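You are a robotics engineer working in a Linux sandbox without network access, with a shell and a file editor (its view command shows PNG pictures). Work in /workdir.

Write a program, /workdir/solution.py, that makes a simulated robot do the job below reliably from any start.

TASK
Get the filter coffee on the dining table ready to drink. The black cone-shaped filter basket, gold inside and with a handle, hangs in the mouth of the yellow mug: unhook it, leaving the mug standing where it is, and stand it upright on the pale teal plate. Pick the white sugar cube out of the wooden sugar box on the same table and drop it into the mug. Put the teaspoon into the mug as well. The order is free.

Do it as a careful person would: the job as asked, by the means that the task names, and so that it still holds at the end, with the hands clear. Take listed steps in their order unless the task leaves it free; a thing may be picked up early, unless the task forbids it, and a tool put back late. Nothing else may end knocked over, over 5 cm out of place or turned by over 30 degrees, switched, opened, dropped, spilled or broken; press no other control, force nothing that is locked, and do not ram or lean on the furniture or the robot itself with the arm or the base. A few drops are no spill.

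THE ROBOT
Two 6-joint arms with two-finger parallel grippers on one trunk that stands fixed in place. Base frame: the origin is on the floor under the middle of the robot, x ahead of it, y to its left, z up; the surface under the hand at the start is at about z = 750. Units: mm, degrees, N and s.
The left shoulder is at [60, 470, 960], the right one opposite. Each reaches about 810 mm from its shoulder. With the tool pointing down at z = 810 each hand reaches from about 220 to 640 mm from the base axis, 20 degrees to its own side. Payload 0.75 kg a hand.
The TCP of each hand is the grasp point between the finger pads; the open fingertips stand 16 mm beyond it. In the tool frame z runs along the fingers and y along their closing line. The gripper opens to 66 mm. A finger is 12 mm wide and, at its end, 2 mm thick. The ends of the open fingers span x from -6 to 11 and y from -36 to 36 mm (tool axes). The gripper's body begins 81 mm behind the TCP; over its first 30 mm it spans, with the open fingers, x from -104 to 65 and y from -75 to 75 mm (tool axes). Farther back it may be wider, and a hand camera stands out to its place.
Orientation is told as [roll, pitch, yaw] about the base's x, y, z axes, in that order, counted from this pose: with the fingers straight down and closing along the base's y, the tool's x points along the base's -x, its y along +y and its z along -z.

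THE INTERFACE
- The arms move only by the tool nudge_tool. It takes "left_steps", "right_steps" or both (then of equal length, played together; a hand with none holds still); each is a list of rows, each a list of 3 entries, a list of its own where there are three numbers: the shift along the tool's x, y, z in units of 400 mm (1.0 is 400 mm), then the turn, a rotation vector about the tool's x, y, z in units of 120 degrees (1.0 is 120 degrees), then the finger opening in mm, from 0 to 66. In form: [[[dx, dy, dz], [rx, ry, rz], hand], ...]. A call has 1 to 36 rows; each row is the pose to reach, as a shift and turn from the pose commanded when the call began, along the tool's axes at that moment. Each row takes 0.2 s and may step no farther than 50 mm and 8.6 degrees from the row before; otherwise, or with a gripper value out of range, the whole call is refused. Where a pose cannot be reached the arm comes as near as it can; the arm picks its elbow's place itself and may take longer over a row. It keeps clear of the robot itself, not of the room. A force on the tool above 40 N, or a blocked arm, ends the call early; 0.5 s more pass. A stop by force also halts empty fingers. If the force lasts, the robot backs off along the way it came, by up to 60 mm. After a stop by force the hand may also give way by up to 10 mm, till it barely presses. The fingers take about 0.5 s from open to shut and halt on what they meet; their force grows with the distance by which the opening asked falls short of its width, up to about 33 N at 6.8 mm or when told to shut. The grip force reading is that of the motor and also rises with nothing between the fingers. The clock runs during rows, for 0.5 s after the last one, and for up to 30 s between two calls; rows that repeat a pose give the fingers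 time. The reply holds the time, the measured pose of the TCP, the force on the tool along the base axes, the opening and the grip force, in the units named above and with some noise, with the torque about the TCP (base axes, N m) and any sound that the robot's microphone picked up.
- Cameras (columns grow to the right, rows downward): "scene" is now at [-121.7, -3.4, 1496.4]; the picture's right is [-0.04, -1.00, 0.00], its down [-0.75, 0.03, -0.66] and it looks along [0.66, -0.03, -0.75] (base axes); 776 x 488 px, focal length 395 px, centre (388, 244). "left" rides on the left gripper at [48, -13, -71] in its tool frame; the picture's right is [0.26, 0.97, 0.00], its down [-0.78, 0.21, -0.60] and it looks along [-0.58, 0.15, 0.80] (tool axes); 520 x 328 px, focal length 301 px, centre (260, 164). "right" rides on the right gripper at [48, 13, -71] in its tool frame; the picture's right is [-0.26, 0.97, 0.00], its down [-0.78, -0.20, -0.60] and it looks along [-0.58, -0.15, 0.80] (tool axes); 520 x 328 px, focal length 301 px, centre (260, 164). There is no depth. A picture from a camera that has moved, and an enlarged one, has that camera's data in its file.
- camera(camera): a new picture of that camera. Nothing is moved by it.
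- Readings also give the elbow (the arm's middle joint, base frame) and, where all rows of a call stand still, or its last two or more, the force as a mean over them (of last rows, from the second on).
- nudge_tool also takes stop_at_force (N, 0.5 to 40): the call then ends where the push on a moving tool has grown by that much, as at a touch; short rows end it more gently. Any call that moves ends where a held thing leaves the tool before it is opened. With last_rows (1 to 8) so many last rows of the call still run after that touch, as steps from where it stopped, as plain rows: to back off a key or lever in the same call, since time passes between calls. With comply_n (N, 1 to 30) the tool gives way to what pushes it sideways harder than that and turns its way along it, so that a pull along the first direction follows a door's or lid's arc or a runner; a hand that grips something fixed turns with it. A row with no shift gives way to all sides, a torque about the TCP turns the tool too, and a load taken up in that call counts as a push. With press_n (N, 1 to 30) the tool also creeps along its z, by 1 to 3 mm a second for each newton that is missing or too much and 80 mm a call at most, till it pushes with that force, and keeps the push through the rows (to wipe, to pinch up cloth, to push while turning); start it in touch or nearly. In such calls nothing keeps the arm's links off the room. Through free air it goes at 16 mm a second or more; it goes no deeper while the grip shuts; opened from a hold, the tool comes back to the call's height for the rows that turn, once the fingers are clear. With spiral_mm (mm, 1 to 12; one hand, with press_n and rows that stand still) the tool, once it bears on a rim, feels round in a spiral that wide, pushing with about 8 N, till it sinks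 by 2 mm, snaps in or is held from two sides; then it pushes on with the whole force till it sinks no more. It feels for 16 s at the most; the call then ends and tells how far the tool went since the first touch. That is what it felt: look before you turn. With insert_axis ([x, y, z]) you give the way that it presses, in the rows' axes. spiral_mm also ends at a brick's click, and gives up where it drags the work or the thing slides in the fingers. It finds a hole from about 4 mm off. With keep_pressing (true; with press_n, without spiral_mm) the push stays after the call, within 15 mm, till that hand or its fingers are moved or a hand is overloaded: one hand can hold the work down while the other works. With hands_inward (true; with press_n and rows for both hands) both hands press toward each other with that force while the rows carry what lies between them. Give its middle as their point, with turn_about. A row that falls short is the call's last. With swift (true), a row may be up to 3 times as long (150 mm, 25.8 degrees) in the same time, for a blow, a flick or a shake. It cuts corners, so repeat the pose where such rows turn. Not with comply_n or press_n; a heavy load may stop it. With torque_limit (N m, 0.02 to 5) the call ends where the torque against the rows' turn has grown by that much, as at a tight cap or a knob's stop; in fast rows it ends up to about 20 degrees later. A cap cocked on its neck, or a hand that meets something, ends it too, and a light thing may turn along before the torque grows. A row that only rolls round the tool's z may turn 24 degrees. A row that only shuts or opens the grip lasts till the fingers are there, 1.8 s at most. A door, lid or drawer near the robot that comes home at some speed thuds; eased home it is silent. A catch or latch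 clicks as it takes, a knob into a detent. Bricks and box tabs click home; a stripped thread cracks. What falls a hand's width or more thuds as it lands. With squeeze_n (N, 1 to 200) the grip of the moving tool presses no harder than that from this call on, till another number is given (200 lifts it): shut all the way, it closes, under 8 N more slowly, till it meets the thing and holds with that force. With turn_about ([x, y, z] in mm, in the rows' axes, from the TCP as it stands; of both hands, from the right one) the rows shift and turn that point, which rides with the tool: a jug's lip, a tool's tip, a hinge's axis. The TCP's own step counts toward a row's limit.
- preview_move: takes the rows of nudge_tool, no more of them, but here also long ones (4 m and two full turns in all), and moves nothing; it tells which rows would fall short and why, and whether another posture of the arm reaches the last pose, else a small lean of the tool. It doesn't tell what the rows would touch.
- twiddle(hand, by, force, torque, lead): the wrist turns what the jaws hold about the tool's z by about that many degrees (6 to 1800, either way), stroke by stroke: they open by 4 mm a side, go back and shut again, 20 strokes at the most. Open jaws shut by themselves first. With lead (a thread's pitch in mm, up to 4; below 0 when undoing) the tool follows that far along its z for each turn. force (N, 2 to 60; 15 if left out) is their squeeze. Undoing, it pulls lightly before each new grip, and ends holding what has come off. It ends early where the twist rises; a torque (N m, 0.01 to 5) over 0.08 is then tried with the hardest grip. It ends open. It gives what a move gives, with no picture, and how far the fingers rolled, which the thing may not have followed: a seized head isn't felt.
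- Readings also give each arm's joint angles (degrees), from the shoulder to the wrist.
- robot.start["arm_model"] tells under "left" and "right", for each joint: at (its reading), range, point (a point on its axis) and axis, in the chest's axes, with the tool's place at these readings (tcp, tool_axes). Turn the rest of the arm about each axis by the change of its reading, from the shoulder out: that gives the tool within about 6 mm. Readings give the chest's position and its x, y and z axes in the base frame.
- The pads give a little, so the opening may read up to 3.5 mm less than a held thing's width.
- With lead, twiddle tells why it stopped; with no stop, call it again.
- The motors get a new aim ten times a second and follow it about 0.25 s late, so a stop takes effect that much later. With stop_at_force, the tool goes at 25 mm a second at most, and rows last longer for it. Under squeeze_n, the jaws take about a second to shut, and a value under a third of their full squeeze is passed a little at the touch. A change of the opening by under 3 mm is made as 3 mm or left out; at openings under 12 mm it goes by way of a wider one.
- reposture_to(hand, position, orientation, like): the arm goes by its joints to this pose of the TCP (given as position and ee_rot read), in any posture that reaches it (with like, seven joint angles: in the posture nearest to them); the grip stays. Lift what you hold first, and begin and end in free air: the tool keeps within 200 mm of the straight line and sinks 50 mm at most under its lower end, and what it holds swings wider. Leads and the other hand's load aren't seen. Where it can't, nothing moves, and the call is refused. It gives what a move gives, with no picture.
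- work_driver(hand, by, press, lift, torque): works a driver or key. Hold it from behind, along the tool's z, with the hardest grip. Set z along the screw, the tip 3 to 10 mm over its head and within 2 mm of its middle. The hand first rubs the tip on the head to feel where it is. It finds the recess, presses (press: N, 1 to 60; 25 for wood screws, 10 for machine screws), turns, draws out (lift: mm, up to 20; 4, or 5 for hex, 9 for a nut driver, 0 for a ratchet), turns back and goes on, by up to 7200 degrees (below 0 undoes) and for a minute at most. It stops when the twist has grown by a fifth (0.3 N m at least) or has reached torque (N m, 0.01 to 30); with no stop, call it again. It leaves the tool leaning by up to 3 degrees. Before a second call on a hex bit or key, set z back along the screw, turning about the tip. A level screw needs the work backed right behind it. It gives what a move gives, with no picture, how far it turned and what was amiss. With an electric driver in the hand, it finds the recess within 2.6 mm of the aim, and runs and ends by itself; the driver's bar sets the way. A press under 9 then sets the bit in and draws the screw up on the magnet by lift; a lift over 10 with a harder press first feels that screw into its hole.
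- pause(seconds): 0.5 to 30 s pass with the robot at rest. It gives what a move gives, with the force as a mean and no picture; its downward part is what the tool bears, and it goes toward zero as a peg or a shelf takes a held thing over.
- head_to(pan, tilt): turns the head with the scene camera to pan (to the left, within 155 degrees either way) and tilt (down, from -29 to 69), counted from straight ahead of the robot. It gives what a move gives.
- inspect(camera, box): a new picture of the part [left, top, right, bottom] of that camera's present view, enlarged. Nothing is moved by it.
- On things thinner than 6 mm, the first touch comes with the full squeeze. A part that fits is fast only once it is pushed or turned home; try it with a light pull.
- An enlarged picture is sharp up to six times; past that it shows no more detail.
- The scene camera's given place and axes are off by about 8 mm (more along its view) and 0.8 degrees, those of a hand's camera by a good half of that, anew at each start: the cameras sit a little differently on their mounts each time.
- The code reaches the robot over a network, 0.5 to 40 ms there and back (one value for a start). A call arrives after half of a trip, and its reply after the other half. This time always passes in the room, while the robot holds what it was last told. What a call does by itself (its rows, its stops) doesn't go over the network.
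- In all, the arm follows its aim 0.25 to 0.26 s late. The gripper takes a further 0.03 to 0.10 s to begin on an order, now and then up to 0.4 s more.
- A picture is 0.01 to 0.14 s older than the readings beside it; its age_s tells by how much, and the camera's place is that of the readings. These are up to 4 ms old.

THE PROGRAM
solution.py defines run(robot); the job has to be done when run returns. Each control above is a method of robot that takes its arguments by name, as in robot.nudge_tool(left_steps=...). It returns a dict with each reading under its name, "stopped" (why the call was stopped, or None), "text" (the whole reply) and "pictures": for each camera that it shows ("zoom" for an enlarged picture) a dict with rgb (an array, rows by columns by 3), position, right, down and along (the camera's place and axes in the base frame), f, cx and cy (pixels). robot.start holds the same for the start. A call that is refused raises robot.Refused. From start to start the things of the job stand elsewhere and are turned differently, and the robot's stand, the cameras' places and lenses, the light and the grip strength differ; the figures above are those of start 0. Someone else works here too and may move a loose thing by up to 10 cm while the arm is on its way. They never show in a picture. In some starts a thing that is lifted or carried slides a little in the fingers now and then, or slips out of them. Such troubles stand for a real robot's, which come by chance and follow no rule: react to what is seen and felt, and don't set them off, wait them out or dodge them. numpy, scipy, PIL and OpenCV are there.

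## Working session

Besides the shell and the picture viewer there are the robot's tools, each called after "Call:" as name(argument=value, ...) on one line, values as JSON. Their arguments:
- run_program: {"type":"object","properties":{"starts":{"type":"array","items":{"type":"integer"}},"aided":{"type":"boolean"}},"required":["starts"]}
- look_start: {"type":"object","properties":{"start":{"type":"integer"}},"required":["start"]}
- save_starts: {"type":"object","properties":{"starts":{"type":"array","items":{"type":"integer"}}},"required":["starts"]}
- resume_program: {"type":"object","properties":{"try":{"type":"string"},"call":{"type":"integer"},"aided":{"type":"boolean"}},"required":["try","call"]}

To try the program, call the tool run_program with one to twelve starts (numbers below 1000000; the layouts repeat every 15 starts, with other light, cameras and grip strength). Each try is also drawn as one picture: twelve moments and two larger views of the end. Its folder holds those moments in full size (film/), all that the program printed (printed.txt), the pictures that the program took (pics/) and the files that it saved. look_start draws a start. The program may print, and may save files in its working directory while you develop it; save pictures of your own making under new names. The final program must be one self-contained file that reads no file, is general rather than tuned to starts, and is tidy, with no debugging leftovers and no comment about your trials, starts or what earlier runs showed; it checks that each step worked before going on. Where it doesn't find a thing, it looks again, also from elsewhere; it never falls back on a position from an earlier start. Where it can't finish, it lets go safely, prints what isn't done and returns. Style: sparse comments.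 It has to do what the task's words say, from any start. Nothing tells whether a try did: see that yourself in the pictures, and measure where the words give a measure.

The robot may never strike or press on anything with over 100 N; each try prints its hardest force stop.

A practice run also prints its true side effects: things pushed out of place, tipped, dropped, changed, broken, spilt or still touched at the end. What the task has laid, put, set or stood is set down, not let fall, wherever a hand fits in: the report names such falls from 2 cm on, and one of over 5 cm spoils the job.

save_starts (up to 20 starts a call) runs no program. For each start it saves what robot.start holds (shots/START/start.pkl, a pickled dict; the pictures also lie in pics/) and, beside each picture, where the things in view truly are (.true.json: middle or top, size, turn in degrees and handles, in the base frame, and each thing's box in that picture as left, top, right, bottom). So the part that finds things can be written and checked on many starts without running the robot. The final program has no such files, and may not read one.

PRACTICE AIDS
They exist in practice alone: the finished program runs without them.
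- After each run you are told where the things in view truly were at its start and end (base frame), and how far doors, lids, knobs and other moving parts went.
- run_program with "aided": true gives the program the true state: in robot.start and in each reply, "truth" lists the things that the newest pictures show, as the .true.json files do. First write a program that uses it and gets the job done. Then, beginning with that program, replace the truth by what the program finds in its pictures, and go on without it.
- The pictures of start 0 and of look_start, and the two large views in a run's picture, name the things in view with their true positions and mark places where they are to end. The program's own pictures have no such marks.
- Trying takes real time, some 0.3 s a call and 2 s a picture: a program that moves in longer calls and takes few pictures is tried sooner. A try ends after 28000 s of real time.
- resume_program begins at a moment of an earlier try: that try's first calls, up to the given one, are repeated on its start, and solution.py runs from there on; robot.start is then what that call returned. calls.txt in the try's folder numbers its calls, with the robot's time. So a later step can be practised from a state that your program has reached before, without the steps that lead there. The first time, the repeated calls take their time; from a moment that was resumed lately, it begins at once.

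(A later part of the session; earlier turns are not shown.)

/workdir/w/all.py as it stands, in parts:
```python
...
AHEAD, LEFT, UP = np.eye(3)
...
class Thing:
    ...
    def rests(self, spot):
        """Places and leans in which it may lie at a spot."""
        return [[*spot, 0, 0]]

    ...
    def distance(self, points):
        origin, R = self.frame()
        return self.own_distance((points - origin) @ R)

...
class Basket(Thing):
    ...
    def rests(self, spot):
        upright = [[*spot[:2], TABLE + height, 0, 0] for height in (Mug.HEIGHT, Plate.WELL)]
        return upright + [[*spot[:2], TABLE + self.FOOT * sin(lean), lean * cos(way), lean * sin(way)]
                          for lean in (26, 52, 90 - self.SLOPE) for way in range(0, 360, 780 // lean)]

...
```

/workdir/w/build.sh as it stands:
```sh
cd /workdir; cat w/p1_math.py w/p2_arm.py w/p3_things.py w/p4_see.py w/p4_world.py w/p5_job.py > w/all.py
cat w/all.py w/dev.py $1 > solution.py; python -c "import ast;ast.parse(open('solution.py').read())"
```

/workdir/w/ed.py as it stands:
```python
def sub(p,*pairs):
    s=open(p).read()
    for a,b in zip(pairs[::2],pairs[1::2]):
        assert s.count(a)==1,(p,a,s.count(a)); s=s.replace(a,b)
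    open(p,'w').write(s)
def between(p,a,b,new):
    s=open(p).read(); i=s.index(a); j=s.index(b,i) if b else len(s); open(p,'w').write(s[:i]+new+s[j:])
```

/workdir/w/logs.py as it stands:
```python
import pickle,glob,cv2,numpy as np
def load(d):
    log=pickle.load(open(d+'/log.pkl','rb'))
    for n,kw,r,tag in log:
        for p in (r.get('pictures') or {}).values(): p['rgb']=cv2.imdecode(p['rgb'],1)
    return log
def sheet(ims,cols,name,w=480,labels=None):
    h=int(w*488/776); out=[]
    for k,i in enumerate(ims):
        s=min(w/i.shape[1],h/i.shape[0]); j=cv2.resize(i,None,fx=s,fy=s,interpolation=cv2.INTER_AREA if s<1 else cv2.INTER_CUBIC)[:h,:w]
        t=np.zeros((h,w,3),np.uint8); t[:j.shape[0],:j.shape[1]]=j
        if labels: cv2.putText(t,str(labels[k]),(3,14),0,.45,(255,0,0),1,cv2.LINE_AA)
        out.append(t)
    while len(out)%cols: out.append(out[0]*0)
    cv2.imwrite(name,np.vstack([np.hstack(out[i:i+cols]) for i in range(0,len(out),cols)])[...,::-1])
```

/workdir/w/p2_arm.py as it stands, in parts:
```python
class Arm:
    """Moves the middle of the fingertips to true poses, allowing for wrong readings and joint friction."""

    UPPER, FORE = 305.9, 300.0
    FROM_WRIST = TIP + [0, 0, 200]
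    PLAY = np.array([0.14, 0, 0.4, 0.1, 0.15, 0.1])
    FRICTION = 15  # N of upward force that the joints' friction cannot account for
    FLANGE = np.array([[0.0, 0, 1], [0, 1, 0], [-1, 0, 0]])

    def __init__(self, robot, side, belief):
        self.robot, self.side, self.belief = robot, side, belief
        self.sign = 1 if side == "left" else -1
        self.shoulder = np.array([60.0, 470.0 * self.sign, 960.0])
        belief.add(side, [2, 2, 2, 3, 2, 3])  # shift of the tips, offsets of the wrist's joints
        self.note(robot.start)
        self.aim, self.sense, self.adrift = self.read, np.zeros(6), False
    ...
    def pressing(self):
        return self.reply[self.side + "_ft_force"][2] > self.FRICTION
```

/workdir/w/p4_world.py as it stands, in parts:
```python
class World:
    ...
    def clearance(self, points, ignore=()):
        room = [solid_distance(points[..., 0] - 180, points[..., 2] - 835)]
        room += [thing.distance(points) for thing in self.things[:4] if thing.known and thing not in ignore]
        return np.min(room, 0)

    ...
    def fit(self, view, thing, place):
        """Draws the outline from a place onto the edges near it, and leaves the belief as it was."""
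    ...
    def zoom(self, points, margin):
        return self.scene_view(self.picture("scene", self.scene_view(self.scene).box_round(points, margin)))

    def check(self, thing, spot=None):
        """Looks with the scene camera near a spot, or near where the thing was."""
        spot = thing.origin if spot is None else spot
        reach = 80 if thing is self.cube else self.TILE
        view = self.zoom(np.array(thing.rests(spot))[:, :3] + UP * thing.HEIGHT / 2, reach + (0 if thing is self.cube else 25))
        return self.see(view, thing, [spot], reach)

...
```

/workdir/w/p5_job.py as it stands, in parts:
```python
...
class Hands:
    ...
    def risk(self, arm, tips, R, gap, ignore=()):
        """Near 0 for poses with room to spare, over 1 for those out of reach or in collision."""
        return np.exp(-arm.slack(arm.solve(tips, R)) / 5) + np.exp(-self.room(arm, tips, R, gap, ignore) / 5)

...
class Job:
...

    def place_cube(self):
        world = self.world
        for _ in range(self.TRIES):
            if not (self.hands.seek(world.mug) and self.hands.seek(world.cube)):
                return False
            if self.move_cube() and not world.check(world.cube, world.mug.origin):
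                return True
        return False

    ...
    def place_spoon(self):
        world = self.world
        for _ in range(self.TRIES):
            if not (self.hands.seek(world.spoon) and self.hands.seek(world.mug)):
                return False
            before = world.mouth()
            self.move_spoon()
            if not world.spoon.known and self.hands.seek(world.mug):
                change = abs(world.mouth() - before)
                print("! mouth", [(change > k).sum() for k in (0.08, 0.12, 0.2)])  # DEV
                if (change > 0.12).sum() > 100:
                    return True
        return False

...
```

```bash
cd /workdir; cat > /tmp/m.py <<'E'
import sys; sys.path.insert(0,'w')
from logs import *
fs=[f'runs/026_start{i}/look_{s}.png' for i in range(12) for s in ('left','right')]
sheet([cv2.imread(f) for f in fs],6,'w/a.png',260,[f[9:] for f in fs])
E
python /tmp/m.py; grep -n "def sheet" -A10 w/logs.py
```

```text
7:def sheet(ims,cols,name,w=480,labels=None):
8-    h=int(w*488/776); out=[]
9-    for k,i in enumerate(ims):
10-        s=min(w/i.shape[1],h/i.shape[0]); j=cv2.resize(i,None,fx=s,fy=s,interpolation=cv2.INTER_AREA if s<1 else cv2.INTER_CUBIC)[:h,:w]
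11-        t=np.zeros((h,w,3),np.uint8); t[:j.shape[0],:j.shape[1]]=j
12-        if labels: cv2.putText(t,str(labels[k]),(3,14),0,.45,(255,0,0),1,cv2.LINE_AA)
13-        out.append(t)
14-    while len(out)%cols: out.append(out[0]*0)
15-    cv2.imwrite(name,np.vstack([np.hstack(out[i:i+cols]) for i in range(0,len(out),cols)])[...,::-1])
```

View /workdir/w/a.png

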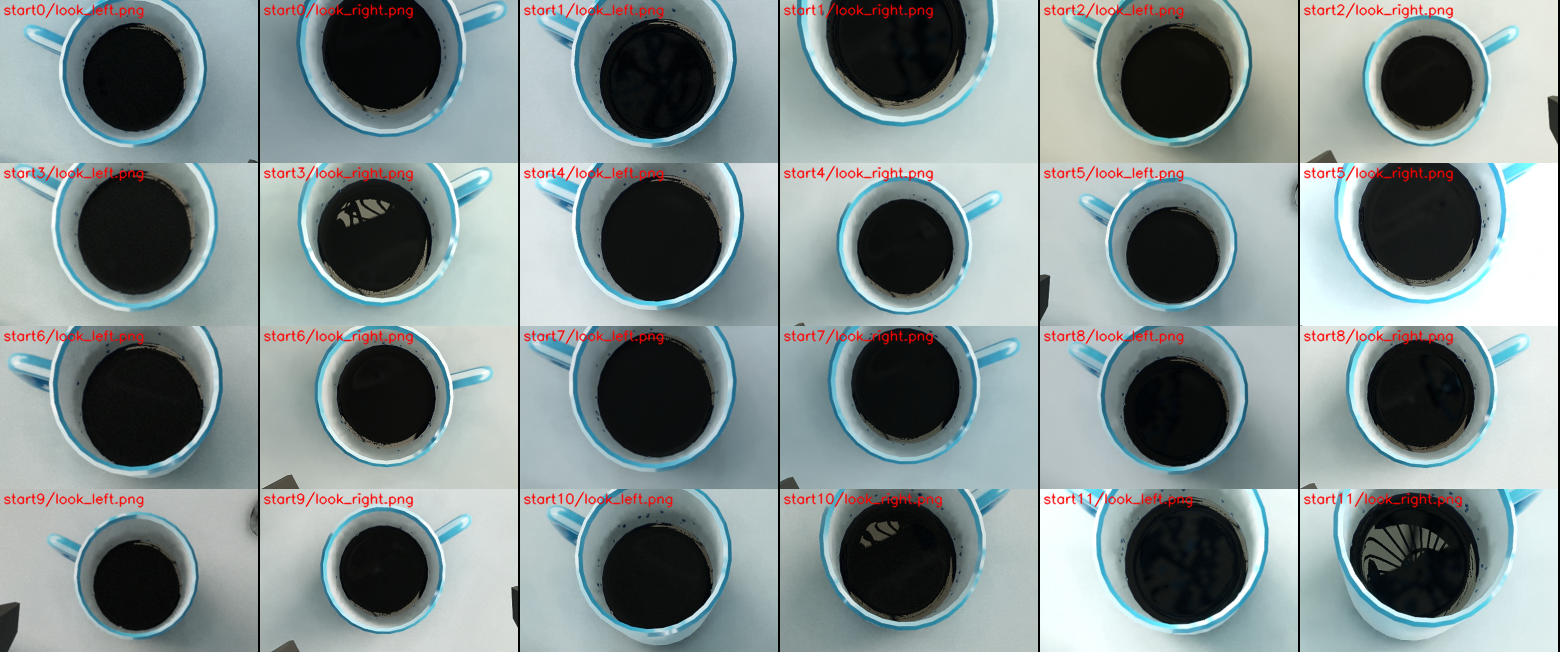

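```bash
cd /workdir; cat > w/final.sh <<'E'
cd /workdir; cat w/p1_math.py w/p2_arm.py w/p3_things.py w/p4_see.py w/p4_world.py w/p5_job.py | grep -v '# DEV$' > solution.py
python -c "import ast;ast.parse(open('solution.py').read())"; awk 'length>120{print FILENAME":"FNR": "$0}' solution.py; wc -l solution.py
E
sh w/final.sh; python -m pyflakes solution.py 2>&1 | head; python -m pycodestyle --max-line-length=120 solution.py 2>&1 | head; grep -n "print\|open(" solution.py
```

```text
solution.py:513:         cuts = corners[front] + (corners[back] - corners[front]) * (depth[front] / (depth[front] - depth[back]))[:, None]
solution.py:717:         _, shown, proof, misfits, moved = max((self.fit(view, thing, place) for place in places), key=lambda fit: fit[0])
solution.py:761:         view = self.zoom(np.array(thing.rests(spot))[:, :3] + UP * thing.HEIGHT / 2, reach + (0 if thing is self.cube else 25))
solution.py:1117:             room = np.min([world.clearance(points), world.cube.distance(points), 3 * (points - origin)[..., 2] + 2], (0, 2))
solution.py:1170:         risks = np.max([self.hands.risk(arm, at, R, self.SPOON_GAP) for at in (tips - UP * 15, above, tips + UP * 35)], 0)
1256 solution.py
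python3.13: No module named pyflakes
python3.13: No module named pycodestyle
1254:        print("Stopped by a refused call:", refusal)
1256:    print("Not done: " + ", ".join(job.undone) if job.undone else "Done.")
```

```bash
cd /workdir; cat > /tmp/e.py <<'E'
import sys; sys.path.insert(0,'w')
from ed import *
sub('w/p4_see.py','''        cuts = corners[front] + (corners[back] - corners[front]) * (depth[front] / (depth[front] - depth[back]))[:, None]
''','''        share = depth[front] / (depth[front] - depth[back])
        cuts = corners[front] + (corners[back] - corners[front]) * share[:, None]
''')
sub('w/p4_world.py','''        _, shown, proof, misfits, moved = max((self.fit(view, thing, place) for place in places), key=lambda fit: fit[0])
''','''        fits = [self.fit(view, thing, place) for place in places]
        _, shown, proof, misfits, moved = max(fits, key=lambda fit: fit[0])
''','''        reach = 80 if thing is self.cube else self.TILE
        view = self.zoom(np.array(thing.rests(spot))[:, :3] + UP * thing.HEIGHT / 2, reach + (0 if thing is self.cube else 25))
''','''        reach, margin = (80, 80) if thing is self.cube else (self.TILE, self.TILE + 25)
        view = self.zoom(np.array(thing.rests(spot))[:, :3] + UP * thing.HEIGHT / 2, margin)
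''')
sub('w/p5_job.py','''            room = np.min([world.clearance(points), world.cube.distance(points), 3 * (points - origin)[..., 2] + 2], (0, 2))
''','''            over_floor = 3 * (points - origin)[..., 2] + 2
            room = np.min([world.clearance(points), world.cube.distance(points), over_floor], (0, 2))
''','''        risks = np.max([self.hands.risk(arm, at, R, self.SPOON_GAP) for at in (tips - UP * 15, above, tips + UP * 35)], 0)
''','''        stations = tips - UP * 15, above, tips + UP * 35
        risks = np.max([self.hands.risk(arm, station, R, self.SPOON_GAP) for station in stations], 0)
''','''    def place_cube(self):
        world = self.world
''','''    def place_cube(self):
        """Coffee hides the cube: it counts as in if it was held down to the mouth and does not lie beside the mug."""
        world = self.world
''')
sub('w/p2_arm.py','''    FRICTION = 15  # N of upward force that the joints' friction cannot account for
''','''    TOUCH = 15  # N of upward force, more than the joints' friction accounts for
''','self.FRICTION','self.TOUCH')
E
python /tmp/e.py; sh w/final.sh
```

```text
1261 solution.py
```

Call:
run_program(starts=[124,125,126,127,128,129,130,131,132,133,134,135])

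```text
start 124: the program ran to its end; ended at 133 s after 103 calls; force stops 0; side effects: none; picture: runs/027_start124/film.png
truly, at the start (base frame, mm): filter basket middle [524.0, -30.0, 882.0], turned 0.0 degrees; teal plate middle [383.0, 158.0, 758.0], turned -88.0 degrees; sugar cube middle [590.0, 140.0, 762.0], turned 0.0 degrees; yellow mug middle [525.0, -30.0, 796.0], turned 0.0 degrees; teaspoon middle [440.0, -180.0, 753.0], turned 90.0 degrees; wooden sugar box middle [605.0, 140.0, 777.0], turned 0.0 degrees
truly, at the end (base frame, mm): filter basket middle [395.0, 168.0, 796.0], turned 47.0 degrees; teal plate middle [383.0, 158.0, 758.0], turned -88.0 degrees; sugar cube middle [531.0, -25.0, 764.0], turned -33.0 degrees; yellow mug middle [525.0, -30.0, 796.0], turned 0.0 degrees; teaspoon middle [517.0, -29.0, 809.0], turned -171.0 degrees
Done.

start 125: the program ran to its end; ended at 133 s after 101 calls; force stops 0; side effects: none; picture: runs/027_start125/film.png
truly, at the start (base frame, mm): filter basket middle [524.0, -30.0, 882.0], turned 0.0 degrees; teal plate middle [365.0, 266.0, 758.0], turned -75.0 degrees; sugar cube middle [590.0, 140.0, 762.0], turned 0.0 degrees; yellow mug middle [525.0, -30.0, 796.0], turned 0.0 degrees; teaspoon middle [440.0, -180.0, 753.0], turned 90.0 degrees; wooden sugar box middle [605.0, 140.0, 777.0], turned 0.0 degrees
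truly, at the end (base frame, mm): filter basket middle [373.0, 278.0, 796.0], turned 60.0 degrees; teal plate middle [365.0, 266.0, 758.0], turned -75.0 degrees; yellow mug middle [525.0, -30.0, 796.0], turned 0.0 degrees; teaspoon middle [514.0, -23.0, 809.0], turned -87.0 degrees
Done.

start 126: the program ran to its end; ended at 133 s after 102 calls; force stops 0; side effects: none; picture: runs/027_start126/film.png
truly, at the start (base frame, mm): filter basket middle [474.0, -80.0, 882.0], turned 0.0 degrees; teal plate middle [313.0, 134.0, 758.0], turned -30.0 degrees; sugar cube middle [540.0, 90.0, 762.0], turned 0.0 degrees; yellow mug middle [475.0, -80.0, 796.0], turned 0.0 degrees; teaspoon middle [390.0, -230.0, 753.0], turned 90.0 degrees; wooden sugar box middle [555.0, 90.0, 777.0], turned 0.0 degrees
truly, at the end (base frame, mm): filter basket middle [321.0, 158.0, 796.0], turned 67.0 degrees; teal plate middle [313.0, 134.0, 758.0], turned -30.0 degrees; yellow mug middle [475.0, -80.0, 796.0], turned 0.0 degrees; teaspoon middle [460.0, -73.0, 808.0], turned -79.0 degrees
Done.

start 127: the program ran to its end; ended at 145 s after 109 calls; force stops 0; side effects: none; picture: runs/027_start127/film.png
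truly, at the start (base frame, mm): filter basket middle [474.0, -30.0, 882.0], turned 0.0 degrees; teal plate middle [307.0, 278.0, 758.0], turned 75.0 degrees; sugar cube middle [540.0, 140.0, 762.0], turned 0.0 degrees; yellow mug middle [475.0, -30.0, 796.0], turned 0.0 degrees; teaspoon middle [390.0, -180.0, 753.0], turned 90.0 degrees; wooden sugar box middle [555.0, 140.0, 777.0], turned 0.0 degrees
truly, at the end (base frame, mm): filter basket middle [317.0, 295.0, 796.0], turned 67.0 degrees; teal plate middle [307.0, 278.0, 758.0], turned 75.0 degrees; yellow mug middle [475.0, -30.0, 796.0], turned 0.0 degrees; teaspoon middle [460.0, -23.0, 808.0], turned -78.0 degrees
Done.

start 128: the program ran to its end; ended at 144 s after 110 calls; force stops 0; side effects: none; picture: runs/027_start128/film.png
truly, at the start (base frame, mm): filter basket middle [524.0, -30.0, 882.0], turned 0.0 degrees; teal plate middle [371.0, 238.0, 758.0], turned 137.0 degrees; sugar cube middle [590.0, 140.0, 762.0], turned 0.0 degrees; yellow mug middle [525.0, -30.0, 796.0], turned 0.0 degrees; teaspoon middle [440.0, -180.0, 753.0], turned 90.0 degrees; wooden sugar box middle [605.0, 140.0, 777.0], turned 0.0 degrees
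truly, at the end (base frame, mm): filter basket middle [377.0, 244.0, 796.0], turned 49.0 degrees; teal plate middle [371.0, 238.0, 758.0], turned 137.0 degrees; yellow mug middle [525.0, -30.0, 796.0], turned 0.0 degrees; teaspoon middle [517.0, -29.0, 809.0], turned -168.0 degrees
Done.

start 129: the program ran to its end; ended at 131 s after 102 calls; force stops 0; side effects: none; picture: runs/027_start129/film.png
truly, at the start (base frame, mm): filter basket middle [524.0, -30.0, 882.0], turned 0.0 degrees; teal plate middle [383.0, 165.0, 758.0], turned -77.0 degrees; sugar cube middle [590.0, 140.0, 762.0], turned 0.0 degrees; yellow mug middle [525.0, -30.0, 796.0], turned 0.0 degrees; teaspoon middle [440.0, -180.0, 753.0], turned 90.0 degrees
truly, at the end (base frame, mm): filter basket middle [393.0, 177.0, 796.0], turned 54.0 degrees; teal plate middle [383.0, 165.0, 758.0], turned -77.0 degrees; sugar cube middle [531.0, -24.0, 764.0], turned -8.0 degrees; yellow mug middle [525.0, -30.0, 796.0], turned 0.0 degrees; teaspoon middle [516.0, -28.0, 808.0], turned -176.0 degrees
Done.

start 130: the program ran to its end; ended at 147 s after 108 calls; force stops 0; side effects: none; picture: runs/027_start130/film.png
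truly, at the start (base frame, mm): filter basket middle [574.0, -30.0, 882.0], turned 0.0 degrees; teal plate middle [418.0, 157.0, 758.0], turned -87.0 degrees; sugar cube middle [640.0, 140.0, 762.0], turned 0.0 degrees; yellow mug middle [575.0, -30.0, 796.0], turned 0.0 degrees; teaspoon middle [490.0, -180.0, 753.0], turned 90.0 degrees
truly, at the end (base frame, mm): filter basket middle [424.0, 137.0, 796.0], turned -58.0 degrees; teal plate middle [418.0, 157.0, 758.0], turned -87.0 degrees; sugar cube middle [572.0, -46.0, 762.0], turned -97.0 degrees; yellow mug middle [575.0, -30.0, 796.0], turned 0.0 degrees; teaspoon middle [563.0, -37.0, 808.0], turned 94.0 degrees
Done.

start 131: the program ran to its end; ended at 135 s after 107 calls; force stops 0; side effects: none; picture: runs/027_start131/film.png
truly, at the start (base frame, mm): filter basket middle [574.0, 20.0, 882.0], turned 0.0 degrees; teal plate middle [426.0, 305.0, 758.0], turned -89.0 degrees; sugar cube middle [640.0, 190.0, 762.0], turned 0.0 degrees; yellow mug middle [575.0, 20.0, 796.0], turned 0.0 degrees; teaspoon middle [490.0, -130.0, 753.0], turned 90.0 degrees
truly, at the end (base frame, mm): filter basket middle [433.0, 318.0, 796.0], turned 59.0 degrees; teal plate middle [426.0, 305.0, 758.0], turned -89.0 degrees; sugar cube middle [575.0, 27.0, 764.0], turned 12.0 degrees; yellow mug middle [575.0, 20.0, 796.0], turned 0.0 degrees; teaspoon middle [557.0, 26.0, 809.0], turned -66.0 degrees
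Done.

start 132: the program ran to its end; ended at 136 s after 106 calls; force stops 0; side effects: none; picture: runs/027_start132/film.png
truly, at the start (base frame, mm): filter basket middle [524.0, -30.0, 882.0], turned 0.0 degrees; teal plate middle [348.0, 175.0, 758.0], turned 68.0 degrees; sugar cube middle [590.0, 140.0, 762.0], turned 0.0 degrees; yellow mug middle [525.0, -30.0, 796.0], turned 0.0 degrees; teaspoon middle [440.0, -180.0, 753.0], turned 90.0 degrees
truly, at the end (base frame, mm): filter basket middle [361.0, 157.0, 796.0], turned -43.0 degrees; teal plate middle [348.0, 175.0, 758.0], turned 68.0 degrees; sugar cube middle [526.0, -18.0, 764.0], turned 14.0 degrees; yellow mug middle [525.0, -30.0, 796.0], turned 0.0 degrees; teaspoon middle [514.0, -23.0, 809.0], turned -91.0 degrees
Done.

start 133: the program ran to its end; ended at 162 s after 133 calls; force stops 0; side effects: none; picture: runs/027_start133/film.png
truly, at the start (base frame, mm): filter basket middle [474.0, -30.0, 882.0], turned 0.0 degrees; teal plate middle [318.0, 245.0, 758.0], turned 82.0 degrees; sugar cube middle [540.0, 140.0, 762.0], turned 0.0 degrees; yellow mug middle [475.0, -30.0, 796.0], turned 0.0 degrees; teaspoon middle [390.0, -180.0, 753.0], turned 90.0 degrees; wooden sugar box middle [555.0, 140.0, 777.0], turned 0.0 degrees
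truly, at the end (base frame, mm): filter basket middle [333.0, 265.0, 796.0], turned 59.0 degrees; teal plate middle [318.0, 245.0, 758.0], turned 82.0 degrees; sugar cube middle [470.0, -18.0, 762.0], turned 47.0 degrees; yellow mug middle [475.0, -30.0, 796.0], turned 0.0 degrees; teaspoon middle [468.0, -31.0, 809.0], turned -160.0 degrees
Done.

start 134: the program ran to its end; ended at 148 s after 112 calls; force stops 0; side effects: none; picture: runs/027_start134/film.png
truly, at the start (base frame, mm): filter basket middle [524.0, 20.0, 882.0], turned 0.0 degrees; teal plate middle [341.0, 232.0, 758.0], turned -94.0 degrees; sugar cube middle [590.0, 190.0, 762.0], turned 0.0 degrees; yellow mug middle [525.0, 20.0, 796.0], turned 0.0 degrees; teaspoon middle [440.0, -130.0, 753.0], turned 90.0 degrees; wooden sugar box middle [605.0, 190.0, 777.0], turned 0.0 degrees
truly, at the end (base frame, mm): filter basket middle [356.0, 240.0, 796.0], turned 34.0 degrees; teal plate middle [341.0, 232.0, 758.0], turned -94.0 degrees; yellow mug middle [525.0, 20.0, 796.0], turned 0.0 degrees; teaspoon middle [513.0, 13.0, 808.0], turned 118.0 degrees
Done.

start 135: the program ran to its end; ended at 143 s after 109 calls; force stops 0; side effects: none; picture: runs/027_start135/film.png
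truly, at the start (base frame, mm): filter basket middle [474.0, -30.0, 882.0], turned 0.0 degrees; teal plate middle [328.0, 269.0, 758.0], turned -30.0 degrees; sugar cube middle [540.0, 140.0, 762.0], turned 0.0 degrees; yellow mug middle [475.0, -30.0, 796.0], turned 0.0 degrees; teaspoon middle [390.0, -180.0, 753.0], turned 90.0 degrees; wooden sugar box middle [555.0, 140.0, 777.0], turned 0.0 degrees
truly, at the end (base frame, mm): filter basket middle [336.0, 287.0, 796.0], turned 68.0 degrees; teal plate middle [328.0, 269.0, 758.0], turned -30.0 degrees; sugar cube middle [467.0, -22.0, 762.0], turned -2.0 degrees; yellow mug middle [475.0, -30.0, 796.0], turned 0.0 degrees; teaspoon middle [460.0, -23.0, 808.0], turned -75.0 degrees
Done.
```

```bash
cd /workdir; cp solution.py w/clean_v7.py; mkdir -p w/old/v7; cp w/p*.py w/old/v7/; sed -i 's/print("! mouth"/print("mouth"/' w/p5_job.py; sh w/build.sh
```

```text
(no output)
```

Call:
run_program(starts=[136,137,138,139,140,141,142,143,144,145,146,147])

```text
start 136: the program ran to its end; ended at 129 s after 101 calls; force stops 0; side effects: none; picture: runs/028_start136/film.png
truly, at the start (base frame, mm): filter basket middle [524.0, -30.0, 882.0], turned 0.0 degrees; teal plate middle [399.0, 262.0, 758.0], turned 176.0 degrees; sugar cube middle [590.0, 140.0, 762.0], turned 0.0 degrees; yellow mug middle [525.0, -30.0, 796.0], turned 0.0 degrees; teaspoon middle [440.0, -180.0, 753.0], turned 90.0 degrees; wooden sugar box middle [605.0, 140.0, 777.0], turned 0.0 degrees
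truly, at the end (base frame, mm): filter basket middle [406.0, 272.0, 796.0], turned 60.0 degrees; teal plate middle [399.0, 262.0, 758.0], turned 176.0 degrees; yellow mug middle [525.0, -30.0, 796.0], turned 0.0 degrees; teaspoon middle [517.0, -29.0, 809.0], turned -170.0 degrees
Done.
cpu 17

start 137: the program ran to its end; ended at 140 s after 105 calls; force stops 0; side effects: none; picture: runs/028_start137/film.png
truly, at the start (base frame, mm): filter basket middle [524.0, -30.0, 882.0], turned 0.0 degrees; teal plate middle [350.0, 278.0, 758.0], turned -105.0 degrees; sugar cube middle [590.0, 140.0, 762.0], turned 0.0 degrees; yellow mug middle [525.0, -30.0, 796.0], turned 0.0 degrees; teaspoon middle [440.0, -180.0, 753.0], turned 90.0 degrees; wooden sugar box middle [605.0, 140.0, 777.0], turned 0.0 degrees
truly, at the end (base frame, mm): filter basket middle [357.0, 294.0, 796.0], turned 60.0 degrees; teal plate middle [350.0, 278.0, 758.0], turned -105.0 degrees; yellow mug middle [525.0, -30.0, 796.0], turned 0.0 degrees; teaspoon middle [512.0, -23.0, 809.0], turned -99.0 degrees
Done.
cpu 17

start 138: the program ran to its end; ended at 142 s after 108 calls; force stops 0; side effects: none; picture: runs/028_start138/film.png
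truly, at the start (base frame, mm): filter basket middle [524.0, 20.0, 882.0], turned 0.0 degrees; teal plate middle [340.0, 212.0, 758.0], turned 174.0 degrees; sugar cube middle [590.0, 190.0, 762.0], turned 0.0 degrees; yellow mug middle [525.0, 20.0, 796.0], turned 0.0 degrees; teaspoon middle [440.0, -130.0, 753.0], turned 90.0 degrees; wooden sugar box middle [605.0, 190.0, 777.0], turned 0.0 degrees
truly, at the end (base frame, mm): filter basket middle [352.0, 203.0, 796.0], turned -42.0 degrees; teal plate middle [340.0, 212.0, 758.0], turned 174.0 degrees; sugar cube middle [512.0, 32.0, 762.0], turned 0.0 degrees; yellow mug middle [525.0, 20.0, 796.0], turned 0.0 degrees; teaspoon middle [510.0, 13.0, 808.0], turned 100.0 degrees
Done.
cpu 17

start 139: the program ran to its end; ended at 149 s after 113 calls; force stops 0; side effects: none; picture: runs/028_start139/film.png
truly, at the start (base frame, mm): filter basket middle [524.0, -30.0, 882.0], turned 0.0 degrees; teal plate middle [383.0, 158.0, 758.0], turned -88.0 degrees; sugar cube middle [590.0, 140.0, 762.0], turned 0.0 degrees; yellow mug middle [525.0, -30.0, 796.0], turned 0.0 degrees; teaspoon middle [440.0, -180.0, 753.0], turned 90.0 degrees; wooden sugar box middle [605.0, 140.0, 777.0], turned 0.0 degrees
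truly, at the end (base frame, mm): filter basket middle [396.0, 167.0, 796.0], turned 47.0 degrees; teal plate middle [383.0, 158.0, 758.0], turned -88.0 degrees; yellow mug middle [525.0, -30.0, 796.0], turned 0.0 degrees; teaspoon middle [517.0, -28.0, 808.0], turned -174.0 degrees
Done.
cpu 19

start 140: the program ran to its end; ended at 133 s after 103 calls; force stops 0; side effects: none; picture: runs/028_start140/film.png
truly, at the start (base frame, mm): filter basket middle [524.0, -30.0, 882.0], turned 0.0 degrees; teal plate middle [365.0, 266.0, 758.0], turned -75.0 degrees; sugar cube middle [590.0, 140.0, 762.0], turned 0.0 degrees; yellow mug middle [525.0, -30.0, 796.0], turned 0.0 degrees; teaspoon middle [440.0, -180.0, 753.0], turned 90.0 degrees; wooden sugar box middle [605.0, 140.0, 777.0], turned 0.0 degrees
truly, at the end (base frame, mm): filter basket middle [373.0, 276.0, 796.0], turned 60.0 degrees; teal plate middle [365.0, 266.0, 758.0], turned -75.0 degrees; sugar cube middle [530.0, -21.0, 764.0], turned -11.0 degrees; yellow mug middle [525.0, -30.0, 796.0], turned 0.0 degrees; teaspoon middle [518.0, -30.0, 809.0], turned -167.0 degrees
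Done.
cpu 17

start 141: the program ran to its end; ended at 153 s after 113 calls; force stops 0; side effects: none; picture: runs/028_start141/film.png
truly, at the start (base frame, mm): filter basket middle [474.0, -80.0, 882.0], turned 0.0 degrees; teal plate middle [313.0, 134.0, 758.0], turned -30.0 degrees; sugar cube middle [540.0, 90.0, 762.0], turned 0.0 degrees; yellow mug middle [475.0, -80.0, 796.0], turned 0.0 degrees; teaspoon middle [390.0, -230.0, 753.0], turned 90.0 degrees; wooden sugar box middle [555.0, 90.0, 777.0], turned 0.0 degrees
truly, at the end (base frame, mm): filter basket middle [321.0, 158.0, 796.0], turned 67.0 degrees; teal plate middle [313.0, 134.0, 758.0], turned -30.0 degrees; yellow mug middle [475.0, -80.0, 796.0], turned 0.0 degrees; teaspoon middle [460.0, -73.0, 809.0], turned -79.0 degrees
Done.
cpu 20

start 142: the program ran to its end; ended at 133 s after 100 calls; force stops 0; side effects: none; picture: runs/028_start142/film.png
truly, at the start (base frame, mm): filter basket middle [474.0, -30.0, 882.0], turned 0.0 degrees; teal plate middle [307.0, 278.0, 758.0], turned 75.0 degrees; sugar cube middle [540.0, 140.0, 762.0], turned 0.0 degrees; yellow mug middle [475.0, -30.0, 796.0], turned 0.0 degrees; teaspoon middle [390.0, -180.0, 753.0], turned 90.0 degrees; wooden sugar box middle [555.0, 140.0, 777.0], turned 0.0 degrees
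truly, at the end (base frame, mm): filter basket middle [316.0, 299.0, 796.0], turned 70.0 degrees; teal plate middle [307.0, 278.0, 758.0], turned 75.0 degrees; sugar cube middle [465.0, -22.0, 762.0], turned -3.0 degrees; yellow mug middle [475.0, -30.0, 796.0], turned 0.0 degrees; teaspoon middle [460.0, -23.0, 808.0], turned -79.0 degrees
Done.
cpu 18

start 143: the program ran to its end; ended at 131 s after 100 calls; force stops 0; side effects: none; picture: runs/028_start143/film.png
truly, at the start (base frame, mm): filter basket middle [524.0, -30.0, 882.0], turned 0.0 degrees; teal plate middle [371.0, 238.0, 758.0], turned 137.0 degrees; sugar cube middle [590.0, 140.0, 762.0], turned 0.0 degrees; yellow mug middle [525.0, -30.0, 796.0], turned 0.0 degrees; teaspoon middle [440.0, -180.0, 753.0], turned 90.0 degrees; wooden sugar box middle [605.0, 140.0, 777.0], turned 0.0 degrees
truly, at the end (base frame, mm): filter basket middle [380.0, 246.0, 796.0], turned 50.0 degrees; teal plate middle [371.0, 238.0, 758.0], turned 136.0 degrees; yellow mug middle [525.0, -30.0, 796.0], turned 0.0 degrees; teaspoon middle [513.0, -23.0, 809.0], turned -94.0 degrees
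Done.
cpu 17

start 144: the program ran to its end; ended at 145 s after 111 calls; force stops 0; side effects: none; picture: runs/028_start144/film.png
truly, at the start (base frame, mm): filter basket middle [524.0, -30.0, 882.0], turned 0.0 degrees; teal plate middle [383.0, 165.0, 758.0], turned -77.0 degrees; sugar cube middle [590.0, 140.0, 762.0], turned 0.0 degrees; yellow mug middle [525.0, -30.0, 796.0], turned 0.0 degrees; teaspoon middle [440.0, -180.0, 753.0], turned 90.0 degrees; wooden sugar box middle [605.0, 140.0, 777.0], turned 0.0 degrees
truly, at the end (base frame, mm): filter basket middle [392.0, 176.0, 796.0], turned 52.0 degrees; teal plate middle [383.0, 165.0, 758.0], turned -77.0 degrees; sugar cube middle [529.0, -22.0, 762.0], turned -35.0 degrees; yellow mug middle [525.0, -30.0, 796.0], turned 0.0 degrees; teaspoon middle [511.0, -23.0, 809.0], turned -97.0 degrees
Done.
cpu 19

start 145: the program ran to its end; ended at 136 s after 103 calls; force stops 0; side effects: none; picture: runs/028_start145/film.png
truly, at the start (base frame, mm): filter basket middle [574.0, -30.0, 882.0], turned 0.0 degrees; teal plate middle [418.0, 157.0, 758.0], turned -87.0 degrees; sugar cube middle [640.0, 140.0, 762.0], turned 0.0 degrees; yellow mug middle [575.0, -30.0, 796.0], turned 0.0 degrees; teaspoon middle [490.0, -180.0, 753.0], turned 90.0 degrees; wooden sugar box middle [655.0, 140.0, 777.0], turned 0.0 degrees
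truly, at the end (base frame, mm): filter basket middle [433.0, 163.0, 796.0], turned 36.0 degrees; teal plate middle [418.0, 157.0, 758.0], turned -87.0 degrees; sugar cube middle [580.0, -22.0, 764.0], turned -15.0 degrees; yellow mug middle [575.0, -29.0, 796.0], turned 1.0 degrees; teaspoon middle [561.0, -51.0, 815.0], turned 88.0 degrees
Done.
cpu 17

start 146: the program ran to its end; ended at 172 s after 131 calls; force stops 0; side effects: none; picture: runs/028_start146/film.png
truly, at the start (base frame, mm): filter basket middle [574.0, 20.0, 882.0], turned 0.0 degrees; teal plate middle [426.0, 305.0, 758.0], turned -89.0 degrees; sugar cube middle [640.0, 190.0, 762.0], turned 0.0 degrees; yellow mug middle [575.0, 20.0, 796.0], turned 0.0 degrees; teaspoon middle [490.0, -130.0, 753.0], turned 90.0 degrees
truly, at the end (base frame, mm): filter basket middle [436.0, 323.0, 796.0], turned 62.0 degrees; teal plate middle [426.0, 305.0, 758.0], turned -89.0 degrees; sugar cube middle [580.0, 31.0, 764.0], turned -2.0 degrees; yellow mug middle [575.0, 20.0, 796.0], turned 0.0 degrees; teaspoon middle [541.0, 21.0, 814.0], turned -5.0 degrees
  #87 !! stopped in row 9 (right hand): the held thing left the tool; the commanded pose is now the measured one []
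Done.
cpu 23

start 147: the program ran to its end; ended at 151 s after 113 calls; force stops 0; side effects: none; picture: runs/028_start147/film.png
truly, at the start (base frame, mm): filter basket middle [524.0, -30.0, 882.0], turned 0.0 degrees; teal plate middle [348.0, 175.0, 758.0], turned 68.0 degrees; sugar cube middle [590.0, 140.0, 762.0], turned 0.0 degrees; yellow mug middle [525.0, -30.0, 796.0], turned 0.0 degrees; teaspoon middle [440.0, -180.0, 753.0], turned 90.0 degrees
truly, at the end (base frame, mm): filter basket middle [360.0, 160.0, 796.0], turned -43.0 degrees; teal plate middle [348.0, 175.0, 758.0], turned 68.0 degrees; sugar cube middle [509.0, -21.0, 762.0], turned -64.0 degrees; yellow mug middle [525.0, -30.0, 796.0], turned 0.0 degrees; teaspoon middle [511.0, -23.0, 808.0], turned -73.0 degrees
Done.
cpu 20
```

Call:
run_program(starts=[148,149,150,151,152,153,154,155,156,157,158,159])

```text
start 148: the program ran to its end; ended at 128 s after 99 calls; force stops 0; side effects: none; picture: runs/029_start148/film.png
truly, at the start (base frame, mm): filter basket middle [474.0, -30.0, 882.0], turned 0.0 degrees; teal plate middle [318.0, 245.0, 758.0], turned 82.0 degrees; sugar cube middle [540.0, 140.0, 762.0], turned 0.0 degrees; yellow mug middle [475.0, -30.0, 796.0], turned 0.0 degrees; teaspoon middle [390.0, -180.0, 753.0], turned 90.0 degrees; wooden sugar box middle [555.0, 140.0, 777.0], turned 0.0 degrees
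truly, at the end (base frame, mm): filter basket middle [332.0, 262.0, 796.0], turned 59.0 degrees; teal plate middle [318.0, 245.0, 758.0], turned 82.0 degrees; sugar cube middle [473.0, -14.0, 764.0], turned -64.0 degrees; yellow mug middle [475.0, -30.0, 796.0], turned 0.0 degrees; teaspoon middle [467.0, -32.0, 809.0], turned -173.0 degrees
Done.
cpu 18

start 149: the program ran to its end; ended at 149 s after 113 calls; force stops 0; side effects: none; picture: runs/029_start149/film.png
truly, at the start (base frame, mm): filter basket middle [524.0, 20.0, 882.0], turned 0.0 degrees; teal plate middle [341.0, 232.0, 758.0], turned -94.0 degrees; sugar cube middle [590.0, 190.0, 762.0], turned 0.0 degrees; yellow mug middle [525.0, 20.0, 796.0], turned 0.0 degrees; teaspoon middle [440.0, -130.0, 753.0], turned 90.0 degrees; wooden sugar box middle [605.0, 190.0, 777.0], turned 0.0 degrees
truly, at the end (base frame, mm): filter basket middle [353.0, 236.0, 796.0], turned 27.0 degrees; teal plate middle [341.0, 232.0, 758.0], turned -94.0 degrees; sugar cube middle [533.0, 23.0, 762.0], turned 18.0 degrees; yellow mug middle [525.0, 20.0, 796.0], turned 0.0 degrees; teaspoon middle [510.0, 13.0, 808.0], turned 100.0 degrees
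Done.
cpu 20

start 150: the program ran to its end; ended at 153 s after 117 calls; force stops 0; side effects: none; picture: runs/029_start150/film.png
truly, at the start (base frame, mm): filter basket middle [474.0, -30.0, 882.0], turned 0.0 degrees; teal plate middle [328.0, 269.0, 758.0], turned -30.0 degrees; sugar cube middle [540.0, 140.0, 762.0], turned 0.0 degrees; yellow mug middle [475.0, -30.0, 796.0], turned 0.0 degrees; teaspoon middle [390.0, -180.0, 753.0], turned 90.0 degrees; wooden sugar box middle [555.0, 140.0, 777.0], turned 0.0 degrees
truly, at the end (base frame, mm): filter basket middle [333.0, 283.0, 796.0], turned 66.0 degrees; teal plate middle [328.0, 269.0, 758.0], turned -30.0 degrees; yellow mug middle [475.0, -30.0, 796.0], turned 0.0 degrees; teaspoon middle [465.0, -23.0, 809.0], turned -89.0 degrees
Done.
cpu 20

start 151: the program ran to its end; ended at 135 s after 105 calls; force stops 0; side effects: none; picture: runs/029_start151/film.png
truly, at the start (base frame, mm): filter basket middle [524.0, -30.0, 882.0], turned 0.0 degrees; teal plate middle [399.0, 262.0, 758.0], turned 176.0 degrees; sugar cube middle [590.0, 140.0, 762.0], turned 0.0 degrees; yellow mug middle [525.0, -30.0, 796.0], turned 0.0 degrees; teaspoon middle [440.0, -180.0, 753.0], turned 90.0 degrees; wooden sugar box middle [605.0, 140.0, 777.0], turned 0.0 degrees
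truly, at the end (base frame, mm): filter basket middle [407.0, 272.0, 796.0], turned 60.0 degrees; teal plate middle [399.0, 262.0, 758.0], turned 176.0 degrees; yellow mug middle [525.0, -30.0, 796.0], turned 0.0 degrees; teaspoon middle [517.0, -28.0, 808.0], turned -173.0 degrees
Done.
cpu 18

start 152: the program ran to its end; ended at 164 s after 125 calls; force stops 0; side effects: none; picture: runs/029_start152/film.png
truly, at the start (base frame, mm): filter basket middle [524.0, -30.0, 882.0], turned 0.0 degrees; teal plate middle [350.0, 278.0, 758.0], turned -105.0 degrees; sugar cube middle [590.0, 140.0, 762.0], turned 0.0 degrees; yellow mug middle [525.0, -30.0, 796.0], turned 0.0 degrees; teaspoon middle [440.0, -180.0, 753.0], turned 90.0 degrees; wooden sugar box middle [605.0, 140.0, 777.0], turned 0.0 degrees
truly, at the end (base frame, mm): filter basket middle [368.0, 259.0, 796.0], turned -31.0 degrees; teal plate middle [350.0, 278.0, 758.0], turned -105.0 degrees; yellow mug middle [525.0, -30.0, 796.0], turned 0.0 degrees; teaspoon middle [512.0, -23.0, 809.0], turned -96.0 degrees
  #85 !! stopped in row 9 (right hand): the held thing left the tool; the commanded pose is now the measured one []
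Done.
cpu 23

start 153: the program ran to its end; ended at 168 s after 120 calls; force stops 0; side effects: none; picture: runs/029_start153/film.png
truly, at the start (base frame, mm): filter basket middle [524.0, 20.0, 882.0], turned 0.0 degrees; teal plate middle [340.0, 212.0, 758.0], turned 174.0 degrees; sugar cube middle [590.0, 190.0, 762.0], turned 0.0 degrees; yellow mug middle [525.0, 20.0, 796.0], turned 0.0 degrees; teaspoon middle [440.0, -130.0, 753.0], turned 90.0 degrees; wooden sugar box middle [605.0, 190.0, 777.0], turned 0.0 degrees
truly, at the end (base frame, mm): filter basket middle [351.0, 202.0, 796.0], turned -32.0 degrees; teal plate middle [340.0, 212.0, 758.0], turned 174.0 degrees; sugar cube middle [530.0, 26.0, 764.0], turned -38.0 degrees; yellow mug middle [525.0, 20.0, 796.0], turned 0.0 degrees; teaspoon middle [514.0, -2.0, 816.0], turned 99.0 degrees
Done.
cpu 21

start 154: the program ran to its end; ended at 135 s after 106 calls; force stops 0; side effects: none; picture: runs/029_start154/film.png
truly, at the start (base frame, mm): filter basket middle [524.0, -30.0, 882.0], turned 0.0 degrees; teal plate middle [383.0, 158.0, 758.0], turned -88.0 degrees; sugar cube middle [590.0, 140.0, 762.0], turned 0.0 degrees; yellow mug middle [525.0, -30.0, 796.0], turned 0.0 degrees; teaspoon middle [440.0, -180.0, 753.0], turned 90.0 degrees; wooden sugar box middle [605.0, 140.0, 777.0], turned 0.0 degrees
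truly, at the end (base frame, mm): filter basket middle [393.0, 165.0, 796.0], turned 39.0 degrees; teal plate middle [383.0, 158.0, 758.0], turned -88.0 degrees; yellow mug middle [525.0, -30.0, 796.0], turned 0.0 degrees; teaspoon middle [517.0, -28.0, 808.0], turned -174.0 degrees
Done.
cpu 18

start 155: the program ran to its end; ended at 154 s after 121 calls; force stops 0; side effects: none; picture: runs/029_start155/film.png
truly, at the start (base frame, mm): filter basket middle [524.0, -30.0, 882.0], turned 0.0 degrees; teal plate middle [365.0, 266.0, 758.0], turned -75.0 degrees; sugar cube middle [590.0, 140.0, 762.0], turned 0.0 degrees; yellow mug middle [525.0, -30.0, 796.0], turned 0.0 degrees; teaspoon middle [440.0, -180.0, 753.0], turned 90.0 degrees
truly, at the end (base frame, mm): filter basket middle [369.0, 276.0, 796.0], turned 60.0 degrees; teal plate middle [365.0, 266.0, 758.0], turned -75.0 degrees; yellow mug middle [525.0, -30.0, 796.0], turned 0.0 degrees; teaspoon middle [517.0, -26.0, 809.0], turned -163.0 degrees
Done.
cpu 20

start 156: the program ran to its end; ended at 140 s after 103 calls; force stops 0; side effects: none; picture: runs/029_start156/film.png
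truly, at the start (base frame, mm): filter basket middle [474.0, -80.0, 882.0], turned 0.0 degrees; teal plate middle [313.0, 134.0, 758.0], turned -30.0 degrees; sugar cube middle [540.0, 90.0, 762.0], turned 0.0 degrees; yellow mug middle [475.0, -80.0, 796.0], turned 0.0 degrees; teaspoon middle [390.0, -230.0, 753.0], turned 90.0 degrees; wooden sugar box middle [555.0, 90.0, 777.0], turned 0.0 degrees
truly, at the end (base frame, mm): filter basket middle [323.0, 155.0, 796.0], turned 62.0 degrees; teal plate middle [313.0, 134.0, 758.0], turned -30.0 degrees; yellow mug middle [475.0, -80.0, 796.0], turned 0.0 degrees; teaspoon middle [461.0, -73.0, 808.0], turned -76.0 degrees
Done.
cpu 18

start 157: the program ran to its end; ended at 129 s after 100 calls; force stops 0; side effects: none; picture: runs/029_start157/film.png
truly, at the start (base frame, mm): filter basket middle [474.0, -30.0, 882.0], turned 0.0 degrees; teal plate middle [307.0, 278.0, 758.0], turned 75.0 degrees; sugar cube middle [540.0, 140.0, 762.0], turned 0.0 degrees; yellow mug middle [475.0, -30.0, 796.0], turned 0.0 degrees; teaspoon middle [390.0, -180.0, 753.0], turned 90.0 degrees; wooden sugar box middle [555.0, 140.0, 777.0], turned 0.0 degrees
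truly, at the end (base frame, mm): filter basket middle [318.0, 291.0, 796.0], turned 67.0 degrees; teal plate middle [307.0, 278.0, 758.0], turned 75.0 degrees; sugar cube middle [469.0, -11.0, 762.0], turned 21.0 degrees; yellow mug middle [475.0, -30.0, 796.0], turned 0.0 degrees; teaspoon middle [466.0, -27.0, 808.0], turned -177.0 degrees
Done.
cpu 18

start 158: the program ran to its end; ended at 144 s after 107 calls; force stops 0; side effects: none; picture: runs/029_start158/film.png
truly, at the start (base frame, mm): filter basket middle [524.0, -30.0, 882.0], turned 0.0 degrees; teal plate middle [371.0, 238.0, 758.0], turned 137.0 degrees; sugar cube middle [590.0, 140.0, 762.0], turned 0.0 degrees; yellow mug middle [525.0, -30.0, 796.0], turned 0.0 degrees; teaspoon middle [440.0, -180.0, 753.0], turned 90.0 degrees; wooden sugar box middle [605.0, 140.0, 777.0], turned 0.0 degrees
truly, at the end (base frame, mm): filter basket middle [381.0, 247.0, 796.0], turned 50.0 degrees; teal plate middle [371.0, 238.0, 758.0], turned 136.0 degrees; sugar cube middle [528.0, -27.0, 762.0], turned -48.0 degrees; yellow mug middle [525.0, -30.0, 796.0], turned 0.0 degrees; teaspoon middle [513.0, -23.0, 809.0], turned -95.0 degrees
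Done.
cpu 19

start 159: the program ran to its end; ended at 136 s after 103 calls; force stops 0; side effects: none; picture: runs/029_start159/film.png
truly, at the start (base frame, mm): filter basket middle [524.0, -30.0, 882.0], turned 0.0 degrees; teal plate middle [383.0, 165.0, 758.0], turned -77.0 degrees; sugar cube middle [590.0, 140.0, 762.0], turned 0.0 degrees; yellow mug middle [525.0, -30.0, 796.0], turned 0.0 degrees; teaspoon middle [440.0, -180.0, 753.0], turned 90.0 degrees
truly, at the end (base frame, mm): filter basket middle [391.0, 176.0, 796.0], turned 53.0 degrees; teal plate middle [383.0, 165.0, 758.0], turned -77.0 degrees; sugar cube middle [519.0, -19.0, 762.0], turned -27.0 degrees; yellow mug middle [525.0, -30.0, 796.0], turned 0.0 degrees; teaspoon middle [513.0, -23.0, 809.0], turned -96.0 degrees
Done.
cpu 18
```

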